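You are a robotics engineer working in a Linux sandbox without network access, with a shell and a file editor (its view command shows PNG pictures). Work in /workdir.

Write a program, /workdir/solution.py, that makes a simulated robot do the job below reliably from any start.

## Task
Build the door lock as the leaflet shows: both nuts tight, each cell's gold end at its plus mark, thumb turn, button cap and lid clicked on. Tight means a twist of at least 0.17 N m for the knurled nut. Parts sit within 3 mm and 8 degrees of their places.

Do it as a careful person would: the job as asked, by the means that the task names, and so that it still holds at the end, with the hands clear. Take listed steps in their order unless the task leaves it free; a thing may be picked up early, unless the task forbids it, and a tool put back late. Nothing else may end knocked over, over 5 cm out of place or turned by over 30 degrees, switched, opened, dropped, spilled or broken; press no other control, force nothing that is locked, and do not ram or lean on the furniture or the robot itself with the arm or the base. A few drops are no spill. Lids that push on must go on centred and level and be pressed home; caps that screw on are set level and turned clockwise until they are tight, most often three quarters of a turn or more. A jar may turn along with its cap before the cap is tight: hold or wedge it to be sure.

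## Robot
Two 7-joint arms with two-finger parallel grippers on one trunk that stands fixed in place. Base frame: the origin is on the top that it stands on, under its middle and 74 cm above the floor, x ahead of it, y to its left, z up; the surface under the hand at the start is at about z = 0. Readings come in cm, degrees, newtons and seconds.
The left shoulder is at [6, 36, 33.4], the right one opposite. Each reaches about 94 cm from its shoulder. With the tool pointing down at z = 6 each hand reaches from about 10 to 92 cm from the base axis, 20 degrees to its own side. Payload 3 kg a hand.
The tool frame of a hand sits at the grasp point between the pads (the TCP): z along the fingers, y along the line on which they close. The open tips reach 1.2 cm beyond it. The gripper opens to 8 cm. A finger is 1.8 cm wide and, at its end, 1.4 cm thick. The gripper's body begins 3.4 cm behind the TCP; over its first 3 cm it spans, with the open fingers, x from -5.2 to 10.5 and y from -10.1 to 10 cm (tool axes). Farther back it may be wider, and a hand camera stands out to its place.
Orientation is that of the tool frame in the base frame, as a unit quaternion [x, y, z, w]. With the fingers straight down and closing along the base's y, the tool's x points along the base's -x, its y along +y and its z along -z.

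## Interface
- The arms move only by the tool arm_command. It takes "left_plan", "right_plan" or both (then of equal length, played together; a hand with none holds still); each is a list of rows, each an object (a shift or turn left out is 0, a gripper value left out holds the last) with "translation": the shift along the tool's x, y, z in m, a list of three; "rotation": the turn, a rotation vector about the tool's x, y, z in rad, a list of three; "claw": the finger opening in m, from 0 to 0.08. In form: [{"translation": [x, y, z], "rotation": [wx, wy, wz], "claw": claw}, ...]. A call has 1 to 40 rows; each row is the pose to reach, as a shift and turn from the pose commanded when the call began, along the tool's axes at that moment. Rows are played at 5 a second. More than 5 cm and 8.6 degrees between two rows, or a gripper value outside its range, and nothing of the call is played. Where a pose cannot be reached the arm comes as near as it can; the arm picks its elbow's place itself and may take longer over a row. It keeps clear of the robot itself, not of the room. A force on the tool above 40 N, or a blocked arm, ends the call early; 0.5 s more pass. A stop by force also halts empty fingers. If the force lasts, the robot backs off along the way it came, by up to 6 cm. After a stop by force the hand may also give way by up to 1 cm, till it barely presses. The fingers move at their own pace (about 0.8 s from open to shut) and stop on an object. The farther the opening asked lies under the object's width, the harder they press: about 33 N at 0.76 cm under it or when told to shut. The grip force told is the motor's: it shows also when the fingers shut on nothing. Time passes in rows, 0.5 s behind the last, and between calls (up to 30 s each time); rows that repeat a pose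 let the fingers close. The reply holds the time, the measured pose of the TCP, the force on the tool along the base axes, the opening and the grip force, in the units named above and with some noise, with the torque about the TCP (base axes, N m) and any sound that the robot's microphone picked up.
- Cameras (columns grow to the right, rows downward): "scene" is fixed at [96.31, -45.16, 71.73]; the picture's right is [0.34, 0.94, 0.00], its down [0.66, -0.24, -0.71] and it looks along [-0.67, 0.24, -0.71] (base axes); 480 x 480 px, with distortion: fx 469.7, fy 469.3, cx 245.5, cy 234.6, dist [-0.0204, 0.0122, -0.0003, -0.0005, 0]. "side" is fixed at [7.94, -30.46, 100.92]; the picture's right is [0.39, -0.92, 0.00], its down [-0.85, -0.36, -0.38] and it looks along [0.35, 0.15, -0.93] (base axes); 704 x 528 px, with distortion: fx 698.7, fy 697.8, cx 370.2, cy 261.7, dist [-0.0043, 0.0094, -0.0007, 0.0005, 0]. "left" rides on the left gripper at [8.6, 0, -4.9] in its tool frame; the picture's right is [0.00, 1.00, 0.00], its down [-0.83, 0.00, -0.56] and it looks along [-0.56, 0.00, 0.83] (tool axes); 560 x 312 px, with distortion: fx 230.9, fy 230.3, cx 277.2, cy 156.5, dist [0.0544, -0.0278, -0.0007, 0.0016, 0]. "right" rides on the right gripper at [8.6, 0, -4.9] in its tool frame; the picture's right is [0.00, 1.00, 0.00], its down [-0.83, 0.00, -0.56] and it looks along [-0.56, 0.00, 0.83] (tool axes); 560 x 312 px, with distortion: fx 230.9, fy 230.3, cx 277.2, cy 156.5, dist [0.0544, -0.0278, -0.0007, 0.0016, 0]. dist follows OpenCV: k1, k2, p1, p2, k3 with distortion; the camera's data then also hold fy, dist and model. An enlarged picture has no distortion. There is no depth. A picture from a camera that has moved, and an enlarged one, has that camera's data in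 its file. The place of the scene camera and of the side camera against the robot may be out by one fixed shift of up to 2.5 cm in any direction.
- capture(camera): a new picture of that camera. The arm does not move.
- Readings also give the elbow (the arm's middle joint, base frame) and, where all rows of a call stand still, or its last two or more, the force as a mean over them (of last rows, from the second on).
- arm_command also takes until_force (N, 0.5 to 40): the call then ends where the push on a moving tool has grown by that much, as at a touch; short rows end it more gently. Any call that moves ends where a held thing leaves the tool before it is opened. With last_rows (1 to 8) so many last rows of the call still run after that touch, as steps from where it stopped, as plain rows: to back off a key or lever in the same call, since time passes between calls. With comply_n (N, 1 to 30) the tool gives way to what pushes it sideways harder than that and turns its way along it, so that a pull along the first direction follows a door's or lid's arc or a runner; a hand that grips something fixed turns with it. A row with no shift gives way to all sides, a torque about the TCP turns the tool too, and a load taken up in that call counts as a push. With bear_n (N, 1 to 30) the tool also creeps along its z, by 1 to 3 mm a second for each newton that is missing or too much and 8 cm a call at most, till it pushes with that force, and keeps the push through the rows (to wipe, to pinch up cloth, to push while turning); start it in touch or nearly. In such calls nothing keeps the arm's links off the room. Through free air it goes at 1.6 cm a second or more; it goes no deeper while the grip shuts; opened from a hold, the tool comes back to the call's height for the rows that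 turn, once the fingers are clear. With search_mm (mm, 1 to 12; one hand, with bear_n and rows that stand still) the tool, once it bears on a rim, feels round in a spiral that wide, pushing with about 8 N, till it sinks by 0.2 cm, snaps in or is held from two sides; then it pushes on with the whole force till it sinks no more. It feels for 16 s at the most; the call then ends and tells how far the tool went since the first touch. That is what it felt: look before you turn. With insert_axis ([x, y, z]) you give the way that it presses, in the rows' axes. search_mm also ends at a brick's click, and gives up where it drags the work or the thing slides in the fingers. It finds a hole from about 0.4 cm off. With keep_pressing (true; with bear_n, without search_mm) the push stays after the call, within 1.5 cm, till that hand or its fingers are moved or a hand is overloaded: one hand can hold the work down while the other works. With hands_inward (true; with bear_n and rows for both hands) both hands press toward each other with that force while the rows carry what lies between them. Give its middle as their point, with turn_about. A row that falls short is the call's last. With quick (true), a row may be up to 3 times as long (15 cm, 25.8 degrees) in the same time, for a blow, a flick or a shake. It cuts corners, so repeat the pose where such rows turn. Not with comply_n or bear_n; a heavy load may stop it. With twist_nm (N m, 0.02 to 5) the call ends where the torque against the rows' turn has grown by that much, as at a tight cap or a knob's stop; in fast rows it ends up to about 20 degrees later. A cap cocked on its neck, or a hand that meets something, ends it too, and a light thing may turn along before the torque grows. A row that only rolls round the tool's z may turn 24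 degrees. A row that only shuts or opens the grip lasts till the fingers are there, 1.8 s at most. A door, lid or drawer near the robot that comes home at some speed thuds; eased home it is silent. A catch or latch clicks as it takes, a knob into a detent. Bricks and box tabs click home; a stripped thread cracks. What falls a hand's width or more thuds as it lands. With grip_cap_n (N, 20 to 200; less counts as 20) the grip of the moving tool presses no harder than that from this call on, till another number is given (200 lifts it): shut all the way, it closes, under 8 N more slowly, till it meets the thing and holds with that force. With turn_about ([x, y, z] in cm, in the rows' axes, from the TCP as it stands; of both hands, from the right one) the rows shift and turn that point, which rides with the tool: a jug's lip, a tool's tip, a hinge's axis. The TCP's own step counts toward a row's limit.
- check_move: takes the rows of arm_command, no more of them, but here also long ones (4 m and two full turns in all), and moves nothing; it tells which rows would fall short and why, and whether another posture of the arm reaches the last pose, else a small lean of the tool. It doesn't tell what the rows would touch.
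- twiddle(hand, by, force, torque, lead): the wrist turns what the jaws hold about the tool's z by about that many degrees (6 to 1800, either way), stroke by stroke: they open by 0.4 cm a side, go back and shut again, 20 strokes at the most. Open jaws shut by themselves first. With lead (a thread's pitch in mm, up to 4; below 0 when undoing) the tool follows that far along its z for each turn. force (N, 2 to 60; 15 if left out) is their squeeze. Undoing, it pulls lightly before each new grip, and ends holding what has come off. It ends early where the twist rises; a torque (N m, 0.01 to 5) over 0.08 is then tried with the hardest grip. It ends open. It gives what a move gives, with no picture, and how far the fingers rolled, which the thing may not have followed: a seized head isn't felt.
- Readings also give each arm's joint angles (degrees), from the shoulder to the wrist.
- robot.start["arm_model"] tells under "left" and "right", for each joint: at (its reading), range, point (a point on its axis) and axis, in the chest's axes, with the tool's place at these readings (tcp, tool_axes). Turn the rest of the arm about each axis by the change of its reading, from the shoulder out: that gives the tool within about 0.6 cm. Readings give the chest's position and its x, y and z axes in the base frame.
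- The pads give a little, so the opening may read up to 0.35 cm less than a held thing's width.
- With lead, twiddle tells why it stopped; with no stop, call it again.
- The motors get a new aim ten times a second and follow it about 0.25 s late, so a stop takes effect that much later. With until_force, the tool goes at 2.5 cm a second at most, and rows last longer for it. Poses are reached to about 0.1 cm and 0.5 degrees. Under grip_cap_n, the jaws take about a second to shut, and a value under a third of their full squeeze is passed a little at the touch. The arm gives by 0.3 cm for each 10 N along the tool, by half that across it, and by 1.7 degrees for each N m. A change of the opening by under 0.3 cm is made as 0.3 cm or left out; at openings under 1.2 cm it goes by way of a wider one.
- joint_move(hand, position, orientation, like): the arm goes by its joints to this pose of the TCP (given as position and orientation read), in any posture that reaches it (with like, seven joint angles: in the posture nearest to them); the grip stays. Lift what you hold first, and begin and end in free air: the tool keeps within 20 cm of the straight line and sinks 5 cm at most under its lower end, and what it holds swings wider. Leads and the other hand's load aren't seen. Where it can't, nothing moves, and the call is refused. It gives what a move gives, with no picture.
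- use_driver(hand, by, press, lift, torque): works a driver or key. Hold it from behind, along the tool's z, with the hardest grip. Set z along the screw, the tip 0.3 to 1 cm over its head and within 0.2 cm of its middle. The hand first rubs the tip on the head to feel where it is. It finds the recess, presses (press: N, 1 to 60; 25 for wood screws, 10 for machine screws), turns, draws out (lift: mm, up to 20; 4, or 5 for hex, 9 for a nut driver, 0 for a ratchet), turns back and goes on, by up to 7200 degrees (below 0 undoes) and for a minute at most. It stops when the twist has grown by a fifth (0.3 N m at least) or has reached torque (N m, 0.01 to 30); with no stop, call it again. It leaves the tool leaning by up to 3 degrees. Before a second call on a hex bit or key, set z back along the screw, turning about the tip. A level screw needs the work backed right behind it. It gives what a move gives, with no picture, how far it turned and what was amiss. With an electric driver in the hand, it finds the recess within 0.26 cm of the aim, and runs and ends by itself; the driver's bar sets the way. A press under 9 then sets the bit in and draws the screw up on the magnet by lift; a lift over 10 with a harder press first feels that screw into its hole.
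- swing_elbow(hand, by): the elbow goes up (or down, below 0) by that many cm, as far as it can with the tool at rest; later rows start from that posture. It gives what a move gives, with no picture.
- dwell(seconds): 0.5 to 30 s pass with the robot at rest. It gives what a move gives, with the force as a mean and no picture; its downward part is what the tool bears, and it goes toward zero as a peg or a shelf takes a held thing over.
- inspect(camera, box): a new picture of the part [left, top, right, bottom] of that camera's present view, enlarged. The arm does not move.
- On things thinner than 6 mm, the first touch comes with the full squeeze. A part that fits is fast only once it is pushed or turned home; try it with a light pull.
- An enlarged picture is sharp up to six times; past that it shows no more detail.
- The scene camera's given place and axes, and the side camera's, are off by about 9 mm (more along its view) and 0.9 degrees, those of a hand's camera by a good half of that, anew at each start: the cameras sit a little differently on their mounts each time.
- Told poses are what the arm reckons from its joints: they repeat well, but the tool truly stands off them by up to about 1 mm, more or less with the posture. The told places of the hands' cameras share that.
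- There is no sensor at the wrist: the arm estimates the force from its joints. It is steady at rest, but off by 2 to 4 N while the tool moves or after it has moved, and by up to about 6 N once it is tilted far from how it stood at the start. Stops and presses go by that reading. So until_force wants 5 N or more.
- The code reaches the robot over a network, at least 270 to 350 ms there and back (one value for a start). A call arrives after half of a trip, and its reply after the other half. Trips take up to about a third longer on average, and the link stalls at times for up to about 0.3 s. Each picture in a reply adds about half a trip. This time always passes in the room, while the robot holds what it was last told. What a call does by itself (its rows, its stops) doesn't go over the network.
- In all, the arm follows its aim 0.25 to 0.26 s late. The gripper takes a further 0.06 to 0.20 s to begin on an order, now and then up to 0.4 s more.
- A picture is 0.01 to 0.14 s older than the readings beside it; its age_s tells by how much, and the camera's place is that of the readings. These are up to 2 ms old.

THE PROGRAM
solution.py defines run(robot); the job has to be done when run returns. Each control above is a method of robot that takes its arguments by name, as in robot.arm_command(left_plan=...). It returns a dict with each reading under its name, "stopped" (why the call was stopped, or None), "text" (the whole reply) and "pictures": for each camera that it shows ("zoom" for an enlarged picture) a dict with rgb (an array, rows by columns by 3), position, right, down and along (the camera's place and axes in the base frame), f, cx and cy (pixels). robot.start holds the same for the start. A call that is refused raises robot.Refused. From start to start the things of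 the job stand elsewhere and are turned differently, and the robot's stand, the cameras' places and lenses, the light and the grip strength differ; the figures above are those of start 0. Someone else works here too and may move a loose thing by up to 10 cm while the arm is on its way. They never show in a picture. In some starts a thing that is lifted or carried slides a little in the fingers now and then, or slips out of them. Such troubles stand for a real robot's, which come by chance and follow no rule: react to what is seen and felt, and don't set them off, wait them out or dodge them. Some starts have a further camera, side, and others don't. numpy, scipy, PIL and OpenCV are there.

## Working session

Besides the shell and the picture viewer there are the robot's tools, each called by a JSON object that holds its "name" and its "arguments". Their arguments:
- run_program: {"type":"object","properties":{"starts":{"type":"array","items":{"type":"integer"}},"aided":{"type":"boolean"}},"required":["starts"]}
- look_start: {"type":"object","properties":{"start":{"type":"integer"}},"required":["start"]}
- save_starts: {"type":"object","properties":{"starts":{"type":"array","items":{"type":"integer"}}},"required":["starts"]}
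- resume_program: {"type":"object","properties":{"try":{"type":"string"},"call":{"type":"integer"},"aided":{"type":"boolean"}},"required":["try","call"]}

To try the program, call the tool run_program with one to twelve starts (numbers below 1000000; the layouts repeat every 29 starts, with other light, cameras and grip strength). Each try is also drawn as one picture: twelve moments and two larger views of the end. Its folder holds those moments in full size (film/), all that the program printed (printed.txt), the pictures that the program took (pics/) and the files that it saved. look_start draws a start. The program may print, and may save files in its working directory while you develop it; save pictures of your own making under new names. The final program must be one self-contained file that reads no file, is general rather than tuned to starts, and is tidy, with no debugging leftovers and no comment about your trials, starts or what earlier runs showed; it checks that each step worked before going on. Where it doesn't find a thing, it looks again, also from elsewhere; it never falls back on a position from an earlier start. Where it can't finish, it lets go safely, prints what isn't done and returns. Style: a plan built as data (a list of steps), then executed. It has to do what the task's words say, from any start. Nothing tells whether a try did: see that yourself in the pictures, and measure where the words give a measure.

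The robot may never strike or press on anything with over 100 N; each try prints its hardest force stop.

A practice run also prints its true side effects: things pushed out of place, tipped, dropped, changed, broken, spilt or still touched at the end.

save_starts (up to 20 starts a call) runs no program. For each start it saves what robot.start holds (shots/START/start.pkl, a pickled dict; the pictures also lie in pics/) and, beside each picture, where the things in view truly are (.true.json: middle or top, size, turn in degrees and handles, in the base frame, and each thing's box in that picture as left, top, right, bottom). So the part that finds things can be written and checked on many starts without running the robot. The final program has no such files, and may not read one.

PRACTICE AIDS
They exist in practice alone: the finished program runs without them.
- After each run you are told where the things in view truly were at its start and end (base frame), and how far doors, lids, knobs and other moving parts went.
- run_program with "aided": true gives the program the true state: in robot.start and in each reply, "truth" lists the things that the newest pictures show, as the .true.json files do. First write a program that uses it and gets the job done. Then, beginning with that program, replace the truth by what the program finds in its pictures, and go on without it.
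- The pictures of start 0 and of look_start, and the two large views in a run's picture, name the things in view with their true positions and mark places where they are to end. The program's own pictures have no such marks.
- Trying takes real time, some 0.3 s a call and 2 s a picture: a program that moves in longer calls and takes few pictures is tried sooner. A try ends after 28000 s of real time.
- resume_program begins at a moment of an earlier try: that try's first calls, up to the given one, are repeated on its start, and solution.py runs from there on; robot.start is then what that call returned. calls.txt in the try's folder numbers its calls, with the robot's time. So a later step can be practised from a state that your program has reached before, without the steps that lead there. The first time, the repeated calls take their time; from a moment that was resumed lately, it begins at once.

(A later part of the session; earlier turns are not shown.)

```bash
cd /workdir; cat src/i_steps.py src/j_work.py | head -c 29000
```

```text
# ---------------------------------------------------------------- the leaflet's steps

@dataclass(eq=False)
class Step:
    """A part and its seat in the base's frame.

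    The part meets its guides `entry` above the seat and is let go `stop` above it. `finish` is what makes it fast,
    and `spots` are the places along its y at which it is pressed, one after the other.
    """
    kind: Kind
    seat: np.ndarray
    entry: float
    finish: str = ''
    stop: float = 0.0
    spots: tuple = (0.0,)

    @property
    def slack(self):
        """How far short the part may stop and still be in its guides; a cell rests on its springs."""
        return 0.35 if self.finish == 'press' else min(0.3, 0.45 * (self.entry - self.stop))

    @property
    def sink(self):
        """How far the part goes down on a thread."""
        return self.stop if self.finish == 'screw' else 0.0


COVER_SEAT = shift(4.3, 0, DECK)
COVER_TOP = DECK + 3.4


def leaflet_steps(plus_ends):
    """The plan, for a holder with its plus marks at these ends (1 or -1 along y).

    A cell is pressed down at its plus end first, so that the nub does not catch on the holder's wall.
    """
    return [*(Step(CELL, pose((x, 0, DECK), 90 - 90 * end), 1.0, 'press', 0.65, (2.9, -2.9)) for x, end in zip(SLOTS, plus_ends)),
            Step(BUZZER, shift(*RING, DECK), 0.4),
            Step(BOLT, shift(BOLT_PIN[0] + 2.14, BOLT_PIN[1], DECK), 1.05),
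            Step(BOARD, shift(1.3, -3.22, 2.2), 0.75),
            Step(MOTOR, shift(*CRADLE, DECK), 0.4),
            Step(LARGE_GEAR, shift(*SPINDLE, 2.2), 4.55),
            Step(SMALL_GEAR, shift(*POST, 2.2), 1.75),
            Step(COVER, COVER_SEAT, 5.1),
            *(Step(NUT, shift(*stud, COVER_TOP), 0.9, 'screw', 0.6) for stud in STUDS),
            Step(CAP, COVER_SEAT @ shift(*STEM, 3.4), 0.65, 'click'),
            Step(TURN, shift(*SPINDLE, DECK + 4.6), 0.5, 'click'),
            Step(LID, shift(-6.3, 0, DECK), 3.4, 'click')]


# ---------------------------------------------------------------- handling the parts
# How far a pose may be off its guess, along and about the axes.

LYING = (0.4, 0.4, 0.04, 0.05, 0.05, 5)
STANDING = (0.2, 0.2, 0.15, 0.05, 0.05, 0.3)
HELD_LEVEL = (0.5, 0.1, 0.5, 0.1, 0.1, 2)
HELD_TILTED = (0.5, 0.1, 0.5, 2, 12, 3)
SEATED = (0.3, 0.3, 0.3, 3, 3, 4)
SPIRAL = np.array([(r * np.cos(84 * r), r * np.sin(84 * r), -0.18) for r in 0.34 * np.sqrt(np.linspace(0, 1, 75))])
NUT_TORQUE_NM = (0.21, 0.3)
NUT_LEAD = 0.1 / 360


class Builder(Station):
    """Carries out the steps.

    `carry` is what a hand holds now, with the hold as last seen, and `tried` the newest plan. `seated` holds for each
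    step the Carry that has brought its part into the seat. `upset` tells that fitted parts may have been disturbed.
    """

    def __init__(self, robot):
        super().__init__(robot)
        self.planner = Planner(self.room, self.bench)
        self.carry = self.tried = None
        self.seated, self.upset = {}, False

    def in_seat(self, step):
        return step in self.seated and self.seated[step].thing in self.bench.things

    def undone(self, steps):
        return [step for step in steps if not (self.in_seat(step) and self.seated[step].fast)]

    def attempt(self, step, work):
        """Clears the hands and looks for what has gone, then tries some work on a step and tells what that tells."""
        self.tried, self.room.daring = None, 0.0
        try:
            self.clear_hands()
            while self.bench.gaps:
                self.seek(self.bench.gaps.pop())
            return work()
        except SETBACKS as trouble:
            print(f'Trouble with the {step.kind.name}: {trouble}.')
            self.upset = True
            if self.tried:
                self.planner.shun(self.tried, 15 if isinstance(trouble, Snag) and not self.carry else 4)
        return False

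    def make_way(self, steps):
        """Moves the parts that the growing lock would shut in to a better place, while it is still low."""
        def fetch(step, earlier):
            carry = self.plan(step, self.planner.shut_in(step, earlier), early=True)
            if carry:
                self.take(carry)
                self.set_down(sure=True)
            return not carry

        for k, step in enumerate(steps):
            any(self.attempt(step, partial(fetch, step, steps[:k])) for _ in range(5))

    def build(self, steps):
        """Works on the first step that is not done, till there is none."""
        tries = Counter()
        while left := self.undone(steps):
            tries[left[0]] += 1
            if tries[left[0]] > 40:
                raise Impasse(f'the {left[0].kind.name} could not be fitted')
            if self.attempt(left[0], partial(self.advance, left[0])):
                self.planner.failed.clear()

    def advance(self, step):
        """Brings a step's part, or one that has fallen on the work, a move further; tells whether the step is done."""
        perched = [thing for thing in self.bench.things if thing.perched]
        if self.upset and not perched:
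            return self.audit()
        if self.in_seat(step):
            self.go(self.arms[self.seated[step].hand], self.seated[step].put.above)
            return self.finish(step)
        for _ in range(2):
            if not (perched or self.bench.loose(step.kind)):
                self.seek(self.base.xy)
            things = [thing for thing in self.bench.things if thing.perched] or self.bench.loose(step.kind)
            carry = self.plan(step, things)
            if carry:
                break
            for thing in things:
                self.bench.forget(thing)
                self.seek(self.bench.gaps.pop())
        else:
            raise Impasse(f'no hand can take the {step.kind.name}' if things else f'the {step.kind.name} is not to be found')
        self.upset |= carry.thing.perched
        if carry.push is not None:
            return self.nudge(carry)
        self.take(carry)
        if carry.direct:
            self.seated[step] = self.fit_in(step)
            return self.finish(step)
        if carry.thing.fallen:
            self.planner.shun(carry, 2)
        return self.set_down(sure=not carry.thing.fallen)

    def plan(self, step, things, early=False):
        self.tried = self.planner.best(step, things, early)
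        carry = self.tried; carry and trace('==', carry.thing.kind.name, 'direct' if carry.direct else 'nudging' if carry.push is not None else 'clearing' if carry.thing.perched else 'righting' if tilt_of(carry.put.part) > 3 else 'relay', carry.hand, carry.cost, carry.width, np.degrees(np.arccos(-carry.hold[2, 2])), self.link.readings['t'], 'daring', self.room.daring, 'early' * early)
        return self.tried

    def audit(self):
        """Looks whether the parts that only rest in their seats are still there; one that is not is to be fitted anew."""
        def lies_open(thing):
            return not blocked(thing.middle + [0, 0, 999], thing.middle[None], self.bench.solids(thing.xy, 0, [thing, self.base]))[0]

        things = [self.seated[step].thing for step in self.seated if self.in_seat(step) and step.finish in ('', 'press')]
        misses, pictures = {thing: 0 for thing in things if lies_open(thing)}, []
        while misses and len(pictures) < 3:
            arm = self.go_look(np.mean([thing.middle for thing in misses], axis=0), (25, 30), earlier=pictures)
            arm.grip(8)
            pictures.append(arm.picture())
            for thing in [thing for thing in misses if self.shows(arm, pictures[-1], thing) > 0.6]:
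                misses[thing] += 1
                if self.is_seated(arm, thing, self.base, inv(self.base.at) @ thing.at):
                    del misses[thing]
        trace('audit', len(things), len(pictures), [(t.kind.name, n) for t, n in misses.items()])
        self.upset = False
        for thing in filter(misses.get, misses):
            self.bench.things.remove(thing)
            known = list(self.bench.things)
            self.seek(thing.xy)
            if all(norm(found.middle - thing.middle) < 0.35 for found in self.bench.things if found not in known):
                self.bench.things = [*known, thing]

    # -- taking and putting

    def come_over(self, carry):
        """Brings the hand close over a thing and makes sure how it lies; gives the tool's pose for taking it."""
        arm, thing, kind = self.arms[carry.hand], carry.thing, carry.thing.kind

        def confirm():
            if thing in self.bench.things and not thing.perched and not self.examine(arm, thing):
                self.bench.forget(thing)
            if thing not in self.bench.things or thing.kind is not kind or norm(apply(thing.at - carry.take.part, kind.points)).max() > 2:
                raise Trouble('it does not lie as it did')

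        self.go(arm, carry.take.above)
        arm.grip(carry.take.opening)
        thing.at = carry.take.part
        self.notice(arm)
        confirm()
        hold = carry.hold @ shift(y=carry.side)
        tool = thing.at @ hold
        self.approach(arm, raised(tool, max(thing.points[:, 2].max() + TIP + 1, tool[2, 3] + 2.5)))
        if thing.strayed:
            confirm()
        view = self.view(arm, arm.close_up(thing.surround(0.3)), thing)
        at, edges = fit([view], thing.kind.solids, thing.at, LYING)
        trace('near', untwist(inv(thing.at) @ at), edges, truly(self.link, kind.part, at @ kind.rest))
        if edges < 0.35:
            self.phantoms.append(thing.middle)
            self.bench.forget(thing)
            raise Trouble('it is not under the hand')
        thing.at = at
        if hand_gap(at @ hold, hand_boxes(carry.take.opening), self.bench.skin(thing.xy, 12 + kind.radius, [thing])) < -0.1:
            raise Snag('there is no room for the fingers')
        return at @ hold

    def take(self, carry):
        arm, thing = self.arms[carry.hand], carry.thing
        self.approach(arm, self.come_over(carry))
        width = arm.grip(0)
        self.carry = replace(carry, width=width)
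        arm.load = max(EMPTY_HAND, norm(apply(inv(carry.hold), thing.kind.points)).max() + 1)
        trace('grip', untwist(inv(thing.at @ carry.hold) @ arm.at), width, carry.width, arm.reading('grip_force'))
        if not -0.2 - (0.4 if thing.perched else 0.14) * carry.width < width - carry.width < 0.3 + thing.perched:
            self.let_go(arm, carry.take.opening, thing.at)
            if thing.perched:
                self.bench.forget(thing)
            raise Trouble('the fingers did not get it right')
        self.rise(arm, thing.kind.lift)

    def nudge(self, carry):
        """Shoves a thing gently with the shut fingertips; it then has to be found again."""
        arm, thing = self.arms[carry.hand], carry.thing
        self.planner.shun(carry, 10)
        arm.grip(0)
        self.go(arm, carry.take.above)
        tool = thing.at @ carry.hold
        self.approach(arm, shift(z=2) @ tool)
        arm.line(tool, 0.25, until_force=8)
        stopped = arm.line(shift(*carry.push) @ arm.aim, 0.25, until_force=10)
        trace('nudged', carry.push, (arm.at - tool)[:3, 3], stopped)
        self.bench.forget(thing)
        arm.line(shift(*-0.3 * carry.push / norm(carry.push)) @ arm.aim)

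    def approach(self, arm, goal):
        if arm.line(goal, 0.5, until_force=12):
            raise Snag('the hand met something')

    def look_in_hand(self, arm):
        """Sets the hold right by a picture, since a part may lie off the middle or slide in the fingers."""
        carry, thing = self.carry, self.carry.thing
        if abs(arm.width - carry.width) > 0.2 + 0.1 * carry.width:
            raise Trouble('it has slipped')
        thing.at = arm.at @ inv(carry.hold)
        view = self.view(arm, arm.close_up(thing.surround(0.5)), thing)
        tool, solids = view[0].tool, placed(thing.kind.solids, inv(carry.hold))
        level, tilted = (max((fit([view], solids, tool, spread, 0.5, tool @ shift(z=slid)) for slid in (0, 0.45)),
                             key=lambda found: found[1]) for spread in (HELD_LEVEL, HELD_TILTED))
        seen, edges = tilted if tilted[1] > level[1] + 0.08 else level
        trace('in hand', untwist(inv(tool) @ level[0]), level[1], untwist(inv(tool) @ tilted[0]), tilted[1], arm.width)
        if edges < 0.4:
            raise Trouble('it lies askew in the fingers')
        carry.hold = carry.hold @ inv(seen) @ tool

    def let_go(self, arm, opening, at):
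        self.carry.thing.at, self.carry, arm.load = at, None, 0.0
        arm.release(opening)

    def set_down(self, sure):
        """Puts the held thing on the table. Unless it is sure to stay as it is put, it has to be found again."""
        arm, thing, put = self.arms[self.carry.hand], self.carry.thing, self.carry.put
        self.go(arm, put.above)
        with suppress(Trouble):
            self.look_in_hand(arm)
        goal = put.part @ self.carry.hold
        if not arm.line(shift(z=1.5) @ goal, 0.5, until_force=10):
            arm.line(shift(z=-0.1) @ goal, 0.2, until_force=8)
        trace('set down', (arm.at - goal)[:3, 3], arm.reading('force'))
        self.let_go(arm, put.opening, put.part)
        if not sure or (arm.at - goal)[2, 3] > 0.6:
            self.bench.forget(thing)
        self.rise(arm)

    def clear_hands(self):
        """Puts aside what a hand still holds, or notes that it has gone."""
        if self.carry:
            arm, thing = self.arms[self.carry.hand], self.carry.thing
            if arm.grip(0) < 0.3:
                trace('DROPPED', thing.kind.name, arm.at[:3, 3], [(T[:3, 3].round(1).tolist(), t) for T, t in true_now(self.link, thing.kind.part)])
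                self.let_go(arm, 3, pose((*arm.at[:2, 3], 0)))
                self.bench.forget(thing)
            else:
                self.rise(arm, thing.kind.lift)
                self.carry = self.planner.aside(self.carry) or replace(self.carry, put=self.carry.take)
                self.set_down(sure=False)

    def withdraw(self):
        """Sets down what a hand still holds and takes both hands away from the work."""
        for move in 2 * [self.clear_hands, *(partial(self.park, arm) for arm in self.arms.values())]:
            with suppress(*SETBACKS):
                move()

    # -- fitting

    def host(self, step):
        """What the step's part is set on, and that thing's pose in the base's frame."""
        return (self.bench.first(COVER), COVER_SEAT) if step.kind is CAP else (self.base, np.eye(4))

    def fit_in(self, step):
        """Brings the held part into its seat, lets it go and gives the Carry that did so."""
        carry, arm = self.carry, self.arms[self.carry.hand]
        host, home = self.host(step)
        self.go(arm, carry.put.above)
        carry.clicks = self.link.clicks
        for _ in range(2):
            place = self.line_up(arm, step, host, inv(self.base.at @ home) @ carry.put.part)
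            if self.lower(arm, step, place):
                break
            arm.line(shift(z=step.entry + 0.5) @ arm.aim)
        else:
            raise Trouble('it does not go into its seat')
        if step.sink:
            place[:2, 3] = (arm.at @ inv(carry.hold))[:2, 3]
            self.stroke(arm, place, carry)
        self.let_go(arm, carry.put.opening, shift(z=-step.stop) @ place)
        carry.thing.fitted = True
        return carry

    def line_up(self, arm, step, host, seat):
        """Holds the part near its seat, sees both in one view and brings it over the seat; tells where to let it go."""
        over = shift(z=step.entry - step.stop)
        tool = shift(z=1.3) @ over @ host.at @ seat @ self.carry.hold
        aside = next((x for x in np.arange(2 * step.kind.radius - 7.6, 0, -1.5) if arm.can_reach(tool @ shift(-x))), 0)
        arm.line(tool @ shift(-aside))
        self.look_in_hand(arm)
        seen, edges = fit([self.view(arm, arm.picture(), host)], host.kind.solids, host.at, STANDING)
        trace('host', untwist(inv(host.at) @ seen), edges)
        place = (seen if edges > 0.35 else host.at) @ seat
        place = pose(place[:3, 3], yaw_of(place))
        if aside:
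            arm.line(shift(z=1.3) @ over @ place @ self.carry.hold)
        self.approach(arm, shift(z=0.4) @ over @ place @ self.carry.hold)
        trace('over seat', untwist(inv(arm.aim) @ arm.at), arm.reading('force'))
        return place

    def lower(self, arm, step, place):
        """Lowers the part by feel; where it catches, slides it round in a spiral. Tells whether it got down."""
        goal, level, pieces = place @ self.carry.hold, np.inf, []
        off = np.zeros(3)
        while True:
            stopped = arm.line(shift(*off[:2], -0.1) @ goal, 0.12, until_force=8)
            off = (arm.at - goal)[:3, 3]
            trace('down', stopped, off, arm.reading('force'), truly(self.link, step.kind, place))
            if arm.width < 0.3:
                raise Trouble('it has slipped')
            if off[2] < step.slack:
                arm.line(shift(*off) @ goal)
                return True
            if off[2] < level - 0.1:
                level, pieces = off[2], np.array_split(off * [level < np.inf, level < np.inf, 1] + SPIRAL, 5)
            if not pieces:
                return False
            stopped = arm.path([shift(*point) @ goal for point in pieces.pop(0)], until_force=14)
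            off = (arm.at - goal)[:3, 3]
            trace('slid', stopped, off, arm.reading('force'))

    def finish(self, step):
        """Makes a seated part fast, draws the hand back and looks at the result."""
        carry = self.seated[step]
        arm, fast = self.arms[carry.hand], True
        if step.finish == 'screw':
            fast = self.screw(arm, step, carry)
        elif step.finish:
            fast = all(self.press(arm, carry.thing, spot, carry.clicks + (step.finish == 'click')) for spot in step.spots)
        self.rise(arm)
        host, home = self.host(step)
        seat = inv(self.base.at @ home) @ shift(z=-step.stop) @ carry.put.part
        carry.thing.at = host.at @ seat
        arms = itertools.chain([arm], (self.go_look(carry.thing.at[:3, 3], (distance,)) for distance in (22, 30)))
        if not any(self.is_seated(looking, carry.thing, host, seat) for looking in arms):
            self.bench.forget(carry.thing)
            raise Trouble('it is not in its seat')
        if not fast:
            raise Trouble('it is not fast')
        carry.fast = True
        return True

    def press(self, arm, thing, spot, clicks):
        """Presses a part with the shut fingertips; tells whether it went down and the clicks have been heard."""
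        top = tool_at(apply(thing.at, [0, spot, thing.kind.height + TIP]), yaw_of(arm.aim @ POINTING_DOWN))
        over = shift(z=1.2) @ top
        if arm.width > 0.3:
            arm.line(raised(arm.aim, over[2, 3]))
            arm.grip(0)
        arm.line(over, 1)
        for across, force in ((0, 24), (0.4, 30), (-0.4, 30), (0, 35)):
            arm.line(top @ shift(across, 0, 1.5), 0.1, until_force=force)
            down = (arm.at - top)[2, 3] < 0.32 and self.link.clicks >= clicks
            trace('pressed', (arm.at - top)[:3, 3], arm.reading('force'), self.link.clicks - clicks, truly(self.link, thing.kind, thing.at))
            arm.line(over)
            if down:
                return True
        return False

    def stroke(self, arm, nut, carry):
        """Turns the gripped nut clockwise about its axis; tells by how much, and whether it stalled."""
        start, roll = arm.aim, carry.put.roll
        stalled = arm.path([nut @ pose((0, 0, -angle * NUT_LEAD), -angle) @ inv(nut) @ start
                            for angle in np.linspace(0, roll, 2 + int(roll / 8))[1:]],
                           twist_nm=float(np.clip(0.009 * arm.reading('grip_force'), *NUT_TORQUE_NM)))
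        turned = untwist(inv(start) @ arm.at)[5]
        carry.turned += turned
        trace('stroke', turned, stalled, (arm.at - nut)[:3, 3], arm.reading('force'), arm.reading('ft_torque'), arm.width, truly(self.link, NUT, nut))
        return turned, stalled

    def screw(self, arm, step, carry):
        """Turns the nut down stroke by stroke; tells whether it stands the twist, with fresh grips as well."""
        nut, stalls, limit = carry.thing.at, 0, carry.turned + 1.5 * step.sink / NUT_LEAD
        arm.grip(carry.put.opening)
        while carry.turned < limit:
            height = max(step.sink - carry.turned * NUT_LEAD, 0)
            start = shift(z=height) @ nut @ holding(NUT.grips[0], 0)
            arm.roll(untwist(inv(arm.aim) @ start)[5])
            arm.line(start)
            held = arm.grip(0) > NUT.grips[0].width - 0.7
            turned, stalled = self.stroke(arm, nut, carry) if held else (0, False)
            stalls = stalled * (1 + stalls * (turned < 30))
            arm.grip(carry.put.opening)
            if not held or stalls >= (2 if height < 0.07 else 5):
                trace('screwed', carry.turned, stalls, self.link.readings['t'])
                return held
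        return False

    def is_seated(self, arm, thing, host, seat):
        """Whether a close look shows a part in its seat on the host, and the right way round."""
        picture = arm.close_up(thing.surround(4))
        seen, _ = fit([self.view(arm, picture, host)], host.kind.solids, host.at, STANDING, 0.25)
        at, edges = fit([self.view(arm, picture, thing)], thing.kind.solids, seen @ seat, SEATED)
        off = untwist(inv(seen @ seat) @ at)
        colours, reversed_colours = (likeness(picture, thing.kind, at @ way) for way in EITHER_WAY)
        trace('seated', off, edges, colours, reversed_colours, truly(self.link, thing.kind, host.at @ seat))
        return edges > 0.45 and colours > max(0.35, reversed_colours - 0.15) and np.all(np.abs(off) < (0.5, 0.5, 0.6, 7, 7, 8))


def run(robot):
    builder = B[0] = Builder(robot)
    steps = leaflet_steps((1, 1, 1, 1))
    try:
        steps = leaflet_steps(builder.survey())
        builder.make_way(steps)
        builder.build(steps)
    except (Impasse, *SETBACKS) as trouble:
        print(f'Stopped: {trouble}.')
    finally:
        builder.withdraw()
    left = builder.undone(steps)
    print('Not done: ' + ', '.join(step.kind.name for step in left) if left else 'The lock is built.')
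```

```bash
cd /workdir; cat src/a_geom.py src/b_arm.py
```

```text
"""Builds the door lock of the leaflet with two arms and their hand cameras.

Lengths are in cm and angles in degrees unless a name says otherwise. A pose is a 4 x 4 matrix.
"""
import itertools
from collections import Counter
from contextlib import suppress
from dataclasses import dataclass, replace
from functools import cache, cached_property, partial

import cv2
import numpy as np
from scipy import ndimage
from scipy.spatial import ConvexHull
from scipy.spatial.distance import cdist
from scipy.spatial.transform import Rotation


# ---------------------------------------------------------------- poses

def pose(xyz=(0, 0, 0), yaw=0.0):
    """A shift and a turn about z."""
    c, s = np.cos(np.radians(yaw)), np.sin(np.radians(yaw))
    return np.array([[c, -s, 0, xyz[0]], [s, c, 0, xyz[1]], [0, 0, 1, xyz[2]], [0, 0, 0, 1.0]])


def shift(x=0.0, y=0.0, z=0.0):
    return pose((x, y, z))


def twist(v):
    """The pose given by three shifts and a rotation vector."""
    T = pose(v[:3])
    T[:3, :3] = cv2.Rodrigues(np.radians(np.array(v[3:6], float)))[0]
    return T


def turn(x=0.0, y=0.0, z=0.0):
    return twist([0, 0, 0, x, y, z])


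def untwist(T):
    return np.r_[T[:3, 3], Rotation.from_matrix(T[:3, :3]).as_rotvec(degrees=True)]


def inv(T):
    out = np.eye(4)
    out[:3, :3] = T[:3, :3].T
    out[:3, 3] = -T[:3, :3].T @ T[:3, 3]
    return out


def apply(T, points):
    return np.asarray(points, float) @ T[:3, :3].T + T[:3, 3]


def yaw_of(T):
    return np.degrees(np.arctan2(T[1, 0], T[0, 0]))


def tilt_of(T):
    return np.degrees(np.arccos(np.clip(T[2, 2], -1, 1)))


def wrap(angle, period=360.0):
    return (angle + period / 2) % period - period / 2


def norm(v, axis=-1):
    return np.sqrt(np.sum(np.square(v), axis=axis))


# ---------------------------------------------------------------- shapes

class Solid:
    """A convex piece of one colour. A flat one is a mark on a face that looks along `facing`.

    The outline of a piece that is not `sharp` does not show as a clean edge.
    """

    def __init__(self, points, colour, facing=None, sharp=True):
        self.points = np.array(points, float)
        self.colour, self.sharp = colour, sharp
        self.facing = None if facing is None else np.array(facing, float)
        self._planes = None

    @property
    def planes(self):
        if self._planes is None:
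            self._planes = np.unique(ConvexHull(self.points).equations.round(5), axis=0)
        return self._planes

    def moved(self, T):
        facing = None if self.facing is None else T[:3, :3] @ self.facing
        out = Solid(apply(T, self.points), self.colour, facing, self.sharp)
        if facing is None:
            out._planes = self.planes @ inv(T)
        return out

    def skin(self, spacing):
        """Points on the surface, about `spacing` apart."""
        found = []
        for a, b, c in self.points[ConvexHull(self.points).simplices]:
            n = int(max(norm(b - a), norm(c - a)) / spacing * 1.5) + 1
            u, v = np.nonzero(np.add.outer(np.arange(n + 1), np.arange(n + 1)) <= n)
            found.append(a + np.outer(u / n, b - a) + np.outer(v / n, c - a))
        found = np.vstack(found)
        found = found[np.argsort(-norm(found - self.points.mean(0)))]
        return found[np.unique(np.round(found / spacing), axis=0, return_index=True)[1]]


def circle(x, y, z, r, n=28):
    a = np.arange(n) * 2 * np.pi / n
    r = r * (1 + (np.pi / n) ** 2 / 3)
    return np.c_[x + r * np.cos(a), y + r * np.sin(a), np.full(n, z, float)]


def block(x, y, z, colour, bevel=0.0):
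    """A box between the limits x, y and z, with its edges rounded by `bevel`."""
    inner = np.array(list(itertools.product(*[(lo + bevel, hi - bevel) for lo, hi in (x, y, z)])))
    if not bevel:
        return Solid(inner, colour)
    out = np.sign(inner - inner.mean(0))
    ways = np.array([w for w in itertools.product((0, 1), repeat=3) if any(w)], float)
    ways /= norm(ways)[:, None]
    return Solid((inner[:, None] + bevel * out[:, None] * ways).reshape(-1, 3), colour)


def rod(x, y, z, r, colour, bevel=0.0):
    """An upright cylinder between the heights z, with its top edge cut by `bevel`."""
    rings = [circle(x, y, z[0], r), circle(x, y, z[1] - bevel, r)]
    return Solid(np.vstack(rings + ([circle(x, y, z[1], r - bevel)] if bevel else [])), colour)


def disc(x, y, z, r, colour):
    return Solid(circle(x, y, z, r), colour, (0, 0, 1))


def patch(x, y, z, colour, sharp=True):
    return Solid([(u, v, z) for u in x for v in y], colour, (0, 0, 1), sharp)


def placed(solids, T):
    return [s.moved(T) for s in solids]


def depth_in(points, solids):
    """How deep each point lies in any of the solids; below 0 outside."""
    return np.max([np.full(len(points), -np.inf)] + [-(points @ s.planes[:, :3].T + s.planes[:, 3]).max(1)
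                                                     for s in solids if s.facing is None], axis=0)


def blocked(eye, points, solids):
    """Which of the points are hidden from the eye by any of the solids."""
    rays = points - eye
    lengths = norm(rays)
    hidden = np.zeros(len(points), bool)
    for s in solids:
        if s.facing is not None:
            continue
        middle = s.points.mean(0) - eye
        reach = np.max(norm(s.points - eye - middle))
        near = np.flatnonzero((middle @ middle - (rays @ middle / lengths) ** 2 < reach ** 2) & ~hidden)
        if len(near):
            rate = rays[near] @ s.planes[:, :3].T
            gap = -(s.planes[:, :3] @ eye + s.planes[:, 3] + 0.008)
            t = gap / np.where(np.abs(rate) < 1e-9, 1e-9, rate)
            enter = np.where(rate < -1e-9, t, 0).max(1)
            hidden[near] = enter < np.where(rate < -1e-9, 1, t).min(1).clip(None, 1)
    return hidden


# ---------------------------------------------------------------- pictures

class Picture:
    """A picture with the model of its camera. `at` is the camera's pose: x right, y down, z ahead.

    A hand's picture also knows the pose of the tool.
    """

    def __init__(self, data):
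        self.rgb = data['rgb']
        self.height, self.width = self.rgb.shape[:2]
        self.focal = np.array([data['f'], data.get('fy', data['f'])], float)
        self.centre = np.array([data['cx'], data['cy']], float)
        self.dist = np.array(data.get('dist', np.zeros(5)), float)
        self.told = pose(data['position'])
        axes = np.column_stack([data['right'], data['down'], data['along']])
        self.told[:3, :3] = Rotation.from_matrix(axes).as_matrix()
        self.at, self.tool = self.told, None
        self.shades = {}
        self.known = np.zeros((self.height, self.width), np.float32)

    @cached_property
    def light(self):
        """The picture in linear light, in which blur leaves an edge in its place."""
        return cv2.GaussianBlur((self.rgb.astype(np.float32) / 255) ** 2.2, (0, 0), 0.7)

    def pixels(self, local):
        """Where points in the camera's own frame show."""
        xy = local[..., :2] / np.maximum(local[..., 2:], 1e-2)
        if self.dist.any():
            k1, k2, p1, p2, _ = self.dist
            x, y = xy[..., 0].clip(-3, 3), xy[..., 1].clip(-3, 3)
            r2 = np.minimum(x * x + y * y, 2.3)
            gain = 1 + k1 * r2 + k2 * r2 * r2
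            xy = np.stack([x * gain + 2 * p1 * x * y + p2 * (r2 + 2 * x * x),
                           y * gain + 2 * p2 * x * y + p1 * (r2 + 2 * y * y)], -1)
        return xy * self.focal + self.centre - 0.5

    def project(self, points):
        return self.pixels(apply(inv(self.at), points))

    def inside(self, uv, border=0):
        return np.all((uv >= border) & (uv <= [self.width - 1 - border, self.height - 1 - border]), axis=-1)

    def account_for(self, solids):
        """Marks the pixels that these solids cover as `known`."""
        for solid in solids:
            local = apply(inv(self.at), solid.points)
            if local[:, 2].min() > 1:
                cv2.fillConvexPoly(self.known, cv2.convexHull(np.rint(self.pixels(local)).astype(np.int32)), 1)

    def on_level(self, uv, z):
        """The points at height z that show at these pixels."""
        K = np.array([[self.focal[0], 0, self.centre[0] - 0.5], [0, self.focal[1], self.centre[1] - 0.5], [0, 0, 1]])
        xy = cv2.undistortPoints(np.array(uv, float).reshape(-1, 1, 2), K, self.dist)[:, 0]
        rays = np.c_[xy, np.ones(len(xy))] @ self.at[:3, :3].T
        return self.at[:3, 3] + rays * ((z - self.at[2, 3]) / np.minimum(rays[:, 2], -1e-3))[:, None]


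def tone(light):
    """Brightness with the dark tones spread, for judging contrast."""
    return np.sqrt(255 * light ** (1 / 2.2) + 12)


def sample(image, uv):
    return cv2.remap(image, uv[..., 0].astype(np.float32), uv[..., 1].astype(np.float32), cv2.INTER_LINEAR,
                     borderMode=cv2.BORDER_REPLICATE)


# ---------------------------------------------------------------- the arms
# Joint angles are kept in the right arm's sense; the left arm reads its roll joints the other way.

HANDS = ('left', 'right')
OTHER = {'left': 'right', 'right': 'left'}
SHOULDER = {'left': np.array([6.0, 36.0, 33.4]), 'right': np.array([6.0, -36.0, 33.4])}
SENSE = {'left': np.array([-1, 1, -1, 1, -1, 1, -1.0]), 'right': np.ones(7)}
MIRROR = {'left': np.array([1, -1, 1.0]), 'right': np.ones(3)}
JOINT_RANGE = np.array([[-164, 164], [-99, 99], [-164, 164], [6, 174], [-164, 164], [-33, 179], [-209, 119.0]])
LIMITS = {h: np.sort(JOINT_RANGE * SENSE[h][:, None], axis=1) for h in HANDS}
LINKS = np.array([[0, 0, 0], [0, 0, 0], [0, 0, 31.6], [8.25, 0, 0], [-8.25, 0, 38.4], [0, 0, 0], [-8.8, 0, 0]])
AXES = (2, 1, 2, 1, 2, 1, 2)
TOOL_LENGTH = 20.7
POINTING_DOWN = turn(y=180)
MOUNT = shift(8.6, 0, -4.9) @ turn(y=-34.2) @ turn(z=90)
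TIP = 1.2
EMPTY_HAND = 4.0
CLEAR_HEIGHT = 14.0

# Spheres (x, y, z, radius) that cover each link in its own frame; the last list is in the tool frame.
LINK_SPHERES = [
    [(0, -7.3, 0, 5.8), (0, -3, 0, 5.8), (0, -4, -7, 5.6), (0, -1, -12.5, 5.6), (0, 0, -17, 5.8)],
    [(0, 7.3, 0, 5.8), (0, 3, 0, 5.8), (0, 4, 7, 5.6), (0, 1, 12.5, 5.6), (0, 0, 17, 5.8)],
    [(0, 0, -10, 5.8), (3, 2, -4.5, 5.8), (8.25, 6, 0, 5.5), (8.25, 2, 0, 5.7)],
    [(0, -2, 0, 5.7), (0, -6, 0, 5.5), (-5.2, -2, 4.5, 5.8), (-8.25, 0, 10, 5.8)],
    [(0, 0, -23, 5.8), (0, 3, -18.5, 5.3), (0, 6.5, -14, 3.8), (0, 8.3, -10, 3.5), (0, 9.3, -6, 3.7),
     (0, 8.3, 0, 5), (0, 4.5, 0, 5.2)],
    [(0, -0.8, 0, 5.2), (-4.5, 0, -0.5, 5.2), (-8.8, 0, -4, 5), (-8.8, 0, 1, 5)],
    [(0, 0, -13, 5.1), (0, -6, -12.3, 3.4), (0, 0, -7, 3.5), (0, 4, -6.7, 3.3), (0, -4, -6.7, 3.3),
     (0, 7.2, -6.3, 3.1), (0, -7.2, -6.3, 3.1), (0, 7.2, -9.5, 3.1), (0, -7.2, -9.5, 3.1),
     (-3, 0, -6, 2.3), (-3, 0, -9, 2.3), (5.3, 0, -8, 1.5), (8.5, 0, -5.9, 2.3)],
]
SPHERE_LINK = np.concatenate([[k] * len(s) for k, s in enumerate(LINK_SPHERES)])
SPHERES = np.vstack(LINK_SPHERES)
SPHERES[SPHERE_LINK == 6, 2] += TOOL_LENGTH
FOOT_SPHERES = np.array([(0, 0, 10, 5.9), (0.3, 0, 3, 7.2), (-6, 0, 5, 7.5), (-3, 5, -1, 5), (-3, -5, -1, 5),
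                         (-10.5, 4.5, 0, 5.8), (-10.5, -4.5, 0, 5.8)])
# The robot keeps a margin between its arms, and stays out of a cylinder (radius, height) round each foot.
OWN_MARGIN = 2.2
FOOT_ZONE = (10.1, 13.9)
MAST_SPHERES = np.array([(0, 0, 2.5, 5.6), (3, 0, 9.5, 4.4), (-2, 0, 9.5, 4.4), (-7, 0, 9.5, 4.4)]
                        + [(0.23 * (12 - z), 0, z, 2.8) for z in np.arange(14, 76, 3.5)] + [(-17, 0, 85, 13)])
STAND_SPHERES = np.vstack([MAST_SPHERES] + [FOOT_SPHERES + [*SHOULDER[h][:2], 0, 0] for h in HANDS])


def rotations(axis, angles):
    """Rotation matrices about y (axis 1) or z (axis 2)."""
    c, s = np.cos(np.radians(angles)), np.sin(np.radians(angles))
    R = np.zeros(np.shape(angles) + (3, 3))
    i, j = (2, 0) if axis == 1 else (0, 1)
    R[..., axis, axis], R[..., i, i], R[..., j, j], R[..., j, i], R[..., i, j] = 1, c, c, s, -s
    return R


def link_frames(hand, q):
    """Axes (n, 7, 3, 3) and origins (n, 7, 3) of the links for postures q (n, 7)."""
    R, p = np.eye(3), np.tile(SHOULDER[hand], (len(q), 1))
    axes, origins = [], []
    for k in range(7):
        p = p + R @ LINKS[k]
        R = R @ rotations(AXES[k], q[:, k])
        axes.append(R)
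        origins.append(p)
    return np.stack(axes, 1), np.stack(origins, 1)


def tool_pose(hand, q):
    R, p = link_frames(hand, np.array([q]))
    T = pose(p[0, 6] + TOOL_LENGTH * R[0, 6, :, 2])
    T[:3, :3] = R[0, 6]
    return T


def tool_points(hand, q):
    R, p = link_frames(hand, q)
    return p[:, 6] + TOOL_LENGTH * R[:, 6, :, 2]


def tool_at(xyz, yaw=0.0, lean=0.0):
    """The tool pointing down, camera behind it as seen along `yaw`, tips leant toward the camera's side."""
    return pose(xyz, yaw) @ POINTING_DOWN @ turn(y=lean)


def postures(hand, T, step=4.0):
    """All postures that give this tool pose, for rolls of the last joint `step` apart."""
    q7 = np.tile(np.arange(*LIMITS[hand][6], step), 2)
    branch = np.repeat([1, -1], len(q7) // 2)
    R6 = T[:3, :3] @ rotations(2, -q7)
    back = SHOULDER[hand] - (apply(T, [0, 0, -TOOL_LENGTH]) - R6 @ LINKS[6])
    upper, fore = LINKS[2] + LINKS[3], LINKS[4]
    with np.errstate(invalid='ignore'):
        bend = np.arccos((norm(back) ** 2 - upper @ upper - fore @ fore) / (2 * norm(upper) * norm(fore)))
        q4 = np.degrees(bend + np.arctan2(upper[0], upper[2]) - np.arctan2(fore[0], fore[2]))
        v4 = -(rotations(1, -q4) @ upper + fore)
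        v6 = np.einsum('nji,nj->ni', R6, back)
        q6 = np.degrees(branch * np.arccos(v4[:, 2] / np.hypot(v6[:, 0], v6[:, 2])) - np.arctan2(v6[:, 0], v6[:, 2]))
    v5 = np.einsum('nij,nj->ni', rotations(1, q6), v6)
    q5 = np.degrees(np.arctan2(0, v4[:, 0]) - np.arctan2(v5[:, 1], v5[:, 0]))
    R3 = R6 @ rotations(1, -q6) @ rotations(2, -q5) @ rotations(1, -q4)
    q1 = np.degrees(np.arctan2(R3[:, 1, 2], R3[:, 0, 2]))
    q2 = np.degrees(np.arccos(R3[:, 2, 2].clip(-1, 1)))
    q3 = np.degrees(np.arctan2(R3[:, 2, 1], -R3[:, 2, 0]))
    q = np.vstack([np.c_[wrap(np.c_[q1 + flip, sign * q2, q3 + flip, q4, q5, q6]), q7]
                   for sign, flip in ((1, 0), (-1, 180))])
    return q[limit_room(hand, q) > 0]


def limit_room(hand, q):
    return np.minimum(q - LIMITS[hand][:, 0], LIMITS[hand][:, 1] - q).min(-1)


def follow(hand, q, T, steps=4):
    """The postures through which the least joint motion takes the tool straight to T."""
    start = tool_pose(hand, q)
    path = [np.array(q, float)]
    for k in range(1, steps + 1):
        goal, q = between(start, T, k / steps), path[-1].copy()
        for _ in range(3):
            R, p = (a[0] for a in link_frames(hand, q[None]))
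            tcp = p[6] + TOOL_LENGTH * R[6, :, 2]
            axes = R[np.arange(7), :, AXES]
            J = np.c_[np.cross(axes, tcp - p), 30 * axes].T
            miss = np.r_[goal[:3, 3] - tcp, 30 * cv2.Rodrigues(goal[:3, :3] @ R[6].T)[0][:, 0]]
            q += np.degrees(J.T @ np.linalg.solve(J @ J.T + 0.01 * np.eye(6), miss))
        path.append(q)


def between(A, B, share):
    return A @ twist(untwist(inv(A) @ B) * share)


def sphere_centres(hand, q):
    R, p = link_frames(hand, q)
    return np.einsum('nkij,kj->nki', R[:, SPHERE_LINK], SPHERES[:, :3] * MIRROR[hand]) + p[:, SPHERE_LINK]
```

```bash
cd /workdir; cat src/c_motion.py
```

```text
# ---------------------------------------------------------------- moving clear of things

class Trouble(Exception):
    """A step did not work; the program may try it again."""


class Impasse(Exception):
    """The job cannot be brought any further."""


class Refusal(Trouble):
    """The robot would not do a call."""


class Snag(Trouble):
    """Something is in a hand's way."""


class Shortfall(Snag):
    """An arm cannot go as far as it was sent."""


# What may end one try at a step: trouble with the work, or a view or posture that the numerics cannot handle.
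SETBACKS = (Trouble, ArithmeticError, LookupError, ValueError, RuntimeError, cv2.error)
SELF_PAIRS = np.array([(i, j) for i, j in itertools.combinations(range(len(SPHERES)), 2)
                       if SPHERE_LINK[j] - SPHERE_LINK[i] >= 4
                       or SPHERE_LINK[i] == 4 and SPHERE_LINK[j] == 6 and SPHERES[i, 2] < -5])
GENTLE = 0.6
JOINT_WEIGHT = np.array([1, 1, 1, 1, 0.6, 0.6, 0.35])
FOLDS = ((-44, 140), (-30, 125), (-35, 105), (-20, 85), (-25, 75))


def folded(way, shoulder, elbow):
    """An arm drawn in toward its own foot, with the tool pointing down."""
    return np.array([way, shoulder, 0, elbow, 0, 180 - shoulder - elbow, 0.0])


class Room:
    """What the links must keep clear of: the robot itself, the table, walls and tall things.

    The robot stops short of itself unasked, so where there is no other way that margin may be cut by `daring`.
    """

    def __init__(self):
        self.walls = np.zeros((0, 4))
        self.tall, self.daring = [], 0.0
        self.posture, self.parked = {}, {}
        self.refused = {hand: [] for hand in HANDS}
        self.random = np.random.default_rng(0)

    def furnish(self, base, stand):
        """Sets the walls behind and beside the work, and a place for each arm to wait that is far from the work."""
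        feet = apply(inv(base), list(SHOULDER.values()))[:, 0]
        back = apply(inv(base), stand.points.mean(0))[1] + 4
        self.walls = np.array([(0, -1, 0, back), (1, 0, 0, max(64, 14 - feet.min())),
                               (-1, 0, 0, max(64, 14 + feet.max()))]) @ inv(base)
        self.tall = [stand]
        places = [*itertools.product(range(-40, 41, 16), range(-20, 21, 10)), *itertools.product((-9, 0, 9), (-4, 4))]
        tools = [base @ tool_at((x, y, 5), yaw) for x, y in places for yaw in range(0, 360, 90)]
        self.parked = {}
        self.parked = {hand: self.waiting_posture(hand, base, tools) for hand in HANDS}

    def waiting_posture(self, hand, base, tools):
        """The folded posture that is least in the way of the other arm at these tool poses, and easy to swing to."""
        theirs = np.vstack([self.choices(OTHER[hand], T)[0][:1] for T in tools])
        if not len(theirs):
            raise Trouble('the work is out of reach')
        centres = sphere_centres(OTHER[hand], theirs).reshape(-1, 3)
        toward = np.degrees(np.arctan2(*(base[:3, 3] - SHOULDER[hand])[1::-1]))

        def cost(q):
            gaps = cdist(centres, sphere_centres(hand, q[None])[0]).reshape(len(theirs), -1).min(1)
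            cramped = max(0, 3 - self.clearance(hand, np.linspace(np.r_[toward, q[1:]], q, 16), {}).min())
            overhead = max(0, 55 - norm((tool_pose(hand, q) - base)[:2, 3]))
            return abs(q[0] - toward) / 30 - q[3] / 25 + 8 * np.clip(26 - gaps, 0, 14).mean() + 3 * cramped + overhead / 6

        return min((folded(way, *bend) for way in range(-150, 151, 15) for bend in FOLDS), key=cost)

    def clearance(self, hand, q, others, load=0.0):
        """The least gap of each posture, with the other arm as in `others` and a ball of radius `load` in hand."""
        centres, radii, links = sphere_centres(hand, q), SPHERES[:, 3], SPHERE_LINK
        i, j = SELF_PAIRS.T
        own = [norm(centres[:, i] - centres[:, j]) - radii[i] - radii[j] - np.where(links[i] < 2, OWN_MARGIN, -0.5)]
        gaps = [centres[..., 2] - radii + np.where(links < 6, -4.5, 2)]
        for shoulder in SHOULDER.values():
            outer = centres[:, links >= 2]
            beyond = np.stack([norm((outer - shoulder)[..., :2]), outer[..., 2]], -1) - FOOT_ZONE
            own.append(norm(beyond.clip(0)) + beyond.max(-1).clip(None, 0) - radii[links >= 2])
        if load:
            centres = np.concatenate([centres, tool_points(hand, q)[:, None]], 1)
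            radii, links = np.r_[radii, load], np.r_[links, 6]
        fixed = STAND_SPHERES
        if OTHER[hand] in others:
            other = sphere_centres(OTHER[hand], others[OTHER[hand]][None])[0]
            fixed = np.vstack([fixed, np.c_[other, SPHERES[:, 3] + OWN_MARGIN]])
        outer = links >= 2
        apart = cdist(centres[:, outer].reshape(-1, 3), fixed[:, :3]) - fixed[:, 3]
        own.append(apart.min(1).reshape(len(q), -1) - radii[outer])
        gaps += [centres[:, outer] @ wall[:3] + wall[3] - radii[outer] for wall in self.walls]
        gaps += [(centres @ s.planes[:, :3].T + s.planes[:, 3]).max(-1) - radii for s in self.tall]
        return np.minimum(np.hstack(own).min(1) + self.daring, np.hstack(gaps).min(1))

    def hides(self, eye, points, hand=None):
        """Which points the robot hides from an eye, not counting the hand that carries the eye."""
        balls = np.vstack([STAND_SPHERES] + [np.c_[sphere_centres(h, self.posture[h][None])[0], SPHERES[:, 3]]
                                             [(SPHERE_LINK < 6) | (h != hand)] for h in HANDS])
        rays, centres = points - eye, balls[:, :3] - eye
        share = (rays @ centres.T / norm(rays)[:, None] ** 2).clip(0, 1)
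        return (norm(share[..., None] * rays[:, None] - centres) < balls[:, 3]).any(1)

    def strain(self, hand, q):
        """How awkward each posture is, or how like one that the robot refused; infinite where it is not free."""
        spare, gap = limit_room(hand, q), self.clearance(hand, q, self.parked)
        cost = ((q[:, 2] / 50) ** 2 + (q[:, 4] / 60) ** 2 + 25 / spare.clip(1) + 6 / gap.clip(0.5, 8)
                + (np.minimum(q[:, 3] - 60, 0) / 15) ** 2
                + sum(8 * np.exp(-(norm((q - refused)[:, :6]) / 40) ** 2) for refused in self.refused[hand]))
        return np.where((spare > 7) & (gap > 0.7), cost, np.inf)

    def choices(self, hand, T):
        """Free postures for a tool pose with their costs, the most comfortable first."""
        q = postures(hand, T)
        q = q[(limit_room(hand, q) > 13) & (np.abs(q[:, 2]) < 100) & (np.abs(q[:, 4]) < 120) & (q[:, 3] > 35)]
        cost = self.strain(hand, q) if len(q) else np.zeros(0)
        order = np.argsort(cost)[:np.isfinite(cost).sum()]
        return q[order], cost[order]

    def route(self, hand, start, goal, load):
        """Postures through which straight joint moves lead to the goal, well above the work."""
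        ends = np.array([start, goal])
        at_ends = self.clearance(hand, ends, self.posture, load) - 0.3
        floor = min(CLEAR_HEIGHT + 2, tool_points(hand, ends)[:, 2].min()) - 1.5

        def free(a, b):
            q = np.linspace(a, b, 2 + int(np.abs(JOINT_WEIGHT * (b - a)).max() / 2))
            level = link_frames(hand, q)[0][:, 6, 2, 2].max() < -0.2
            need = (at_ends + (cdist(q * JOINT_WEIGHT, ends * JOINT_WEIGHT) - 15).clip(0) / 15).min(1).clip(None, 2.5)
            return (level and tool_points(hand, q)[:, 2].min() > floor
                    and np.all(self.clearance(hand, q, self.posture, load) > need))

        if free(start, goal):
            return [goal]
        trees = [[[start]], [[goal]]]
        for attempt in range(2500):
            aim = self.random.normal(start + self.random.random() * (goal - start), (15 + attempt / 25) * JOINT_WEIGHT)
            aim = aim.clip(LIMITS[hand][:, 0] + 14, LIMITS[hand][:, 1] - 14)
            grown = []
            for tree in trees:
                path = min(tree, key=lambda p: norm(JOINT_WEIGHT * (p[-1] - aim)))
                for share in (1.0, 0.3):
                    step = path[-1] + share * (aim - path[-1])
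                    if free(path[-1], step):
                        tree.append(path + [step])
                        grown += [tree[-1]] * (share == 1)
                        break
            if len(grown) == 2:
                path, short = grown[0] + grown[1][-2::-1], [start]
                while len(path) > 1:
                    path = path[next((k for k in range(len(path) - 1, 1, -1) if free(path[0], path[k])), 1):]
                    short.append(path[0])
                return short[1:]
        raise Trouble(f'no free way for the {hand} arm')

    def lowered(self, hand, q, height, load):
        """A posture like this one with the tool down at a height, if that is free."""
        T = tool_pose(hand, q)
        way = follow(hand, q, shift(z=min(0, height - T[2, 3])) @ T)
        free = (limit_room(hand, way) > 13) & (self.clearance(hand, way, self.posture, load) > 2.5)
        return way[max(0, [*free, False].index(False) - 1)]


class Arm:
    """One arm with its hand and camera.

    `load` is how far what it holds stands out from the grasp point, and `overhead` the posture that it last travelled to.
    """

    def __init__(self, name, link, room):
        self.name, self.link, self.room = name, link, room
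        self.lens = Picture(link.robot.start['pictures'][name])
        self.mount = np.eye(4)
        self.load = 0.0
        self.aim, self.overhead = self.at, self.q

    def reading(self, key):
        return np.array(self.link.readings[f'{self.name}_{key}'], float)

    @property
    def at(self):
        T = pose(self.reading('position'))
        T[:3, :3] = Rotation.from_quat(self.reading('orientation')).as_matrix()
        return T

    @property
    def q(self):
        return self.reading('joint angles') * SENSE[self.name]

    @property
    def width(self):
        return float(self.reading('gripper_width'))

    def can_reach(self, goal):
        return self.room.strain(self.name, follow(self.name, self.q, goal)[1:]).max() < np.inf

    def play(self, rows, **options):
        return self.link.call('arm_command', **{f'{self.name}_plan': rows}, **options)

    def path(self, poses, **options):
        """Goes through poses, one a row. With until_force or twist_nm it tells whether it was stopped."""
        moves = [untwist(inv(self.aim) @ T) for T in poses]
        stopped = self.play([{'translation': (move[:3] / 100).tolist(), 'rotation': np.radians(move[3:]).tolist()}
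                             for move in moves], **options)['stopped']
        astray = norm(untwist(inv(poses[-1]) @ self.at) / [1, 1, 1, 5, 5, 5]) > 0.7
        self.aim = self.at if stopped or astray else poses[-1]
        if astray and not stopped:
            self.room.refused[self.name].append(self.q)
            raise Shortfall(f'the {self.name} hand did not get where it was sent')
        if stopped and not options:
            raise Trouble(f'the {self.name} hand was stopped')
        return bool(stopped)

    def line(self, goal, pace=GENTLE, **options):
        """Goes straight, `pace` cm a row."""
        move = untwist(inv(self.aim) @ goal)
        count = int(np.clip(np.ceil(max(norm(move[:3]) / pace, norm(move[3:]) / 7)), 1, 40))
        return self.path([between(self.aim, goal, k / count) for k in range(1, count + 1)], **options)

    def roll(self, angle):
        """Turns the hand quickly about its own axis."""
        count = int(abs(angle) / 23) + 1
        self.path([self.aim @ turn(z=angle * k / count) for k in range(1, count + 1)])

    def grip(self, opening, **options):
        if self.play([{'claw': float(np.clip(opening, 0, 8)) / 100}], **options)['stopped']:
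            self.aim = self.at
        return self.width

    def release(self, opening):
        """Opens the fingers, and wider for as long as they still clamp something."""
        for wider in opening + np.array([0, 0.4, 0.8]):
            if self.grip(wider) < wider - 0.15 or self.reading('grip_force') < 8:
                break

    def travel(self, goal):
        """Goes by the joints to a posture on a way that is clear, and level if the hand holds something.

        The robot finds its own way past a piece that it refuses.
        """
        corners, pieces = [self.q, *self.room.route(self.name, self.q, goal, self.load or EMPTY_HAND)], []
        for start, end in zip(corners, corners[1:]):
            way = tool_points(self.name, np.linspace(start, end, 9))
            bow = norm(way - np.linspace(way[0], way[-1], 9)).max()
            count = 1 + int(max(np.sqrt(bow / (1.5 if self.load else 5)), np.abs(JOINT_WEIGHT * (end - start)).max() / 70))
            pieces.extend(np.linspace(start, end, count + 1)[1:])
        height = tool_points(self.name, np.array([self.q, goal]))[:, 2].max()
        for q in pieces[:-1]:
            with suppress(Refusal):
                self.swing(self.room.lowered(self.name, q, height, self.load) if self.load else q)
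        try:
            self.swing(goal)
        except Refusal:
            self.room.refused[self.name].append(goal)
            raise
        self.overhead = goal

    def swing(self, q):
        T = tool_pose(self.name, q)
        stopped = self.link.call('joint_move', hand=self.name, position=T[:3, 3].tolist(),
                                 orientation=Rotation.from_matrix(T[:3, :3]).as_quat().tolist(),
                                 like=(q * SENSE[self.name]).tolist())['stopped']
        self.aim = T
        if stopped or norm((self.at - T)[:3, 3]) > 2:
            self.aim = self.at
            raise Trouble(f'the {self.name} arm was stopped on its way')

    def picture(self, box=None):
        if box is None:
            data = self.link.call('capture', camera=self.name)['pictures'][self.name]
        else:
            data = self.link.call('inspect', camera=self.name, box=[int(round(b)) for b in box])['pictures']['zoom']
        picture = Picture(data)
        picture.tool = picture.told @ inv(MOUNT)
        picture.tool[:3, 3] = self.reading('position')
        picture.at = picture.tool @ MOUNT @ self.mount
        return picture

    def close_up(self, points, most=4.0):
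        """A picture enlarged to just hold these points."""
        self.lens.at = self.at @ MOUNT @ self.mount
        size = np.array([self.lens.width, self.lens.height])
        uv = self.lens.project(points).clip(0, size)
        half = size / 2 * np.clip(np.max((np.ptp(uv, axis=0) + 16) / size), 1 / most, 1)
        middle = np.clip((uv.min(0) + uv.max(0)) / 2, half, size - half)
        return self.picture(np.r_[middle - half, middle + half])


class Link:
    """The robot, with its newest readings and the number of clicks that it has heard."""

    def __init__(self, robot, room):
        self.robot, self.room, self.readings, self.clicks = robot, room, {}, 0
        self.note(robot.start)

    def note(self, reply):
        self.readings.update(reply)
        for hand in HANDS:
            self.room.posture[hand] = np.array(self.readings[f'{hand}_joint angles'], float) * SENSE[hand]

    def call(self, control, **arguments):
        try:
            reply = getattr(self.robot, control)(**arguments)
        except self.robot.Refused as refusal:
            raise Refusal(f'{control} was refused: {refusal}') from None
        self.note(reply)
        self.clicks += 'snap' in str(reply.get('heard'))
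        return reply
```

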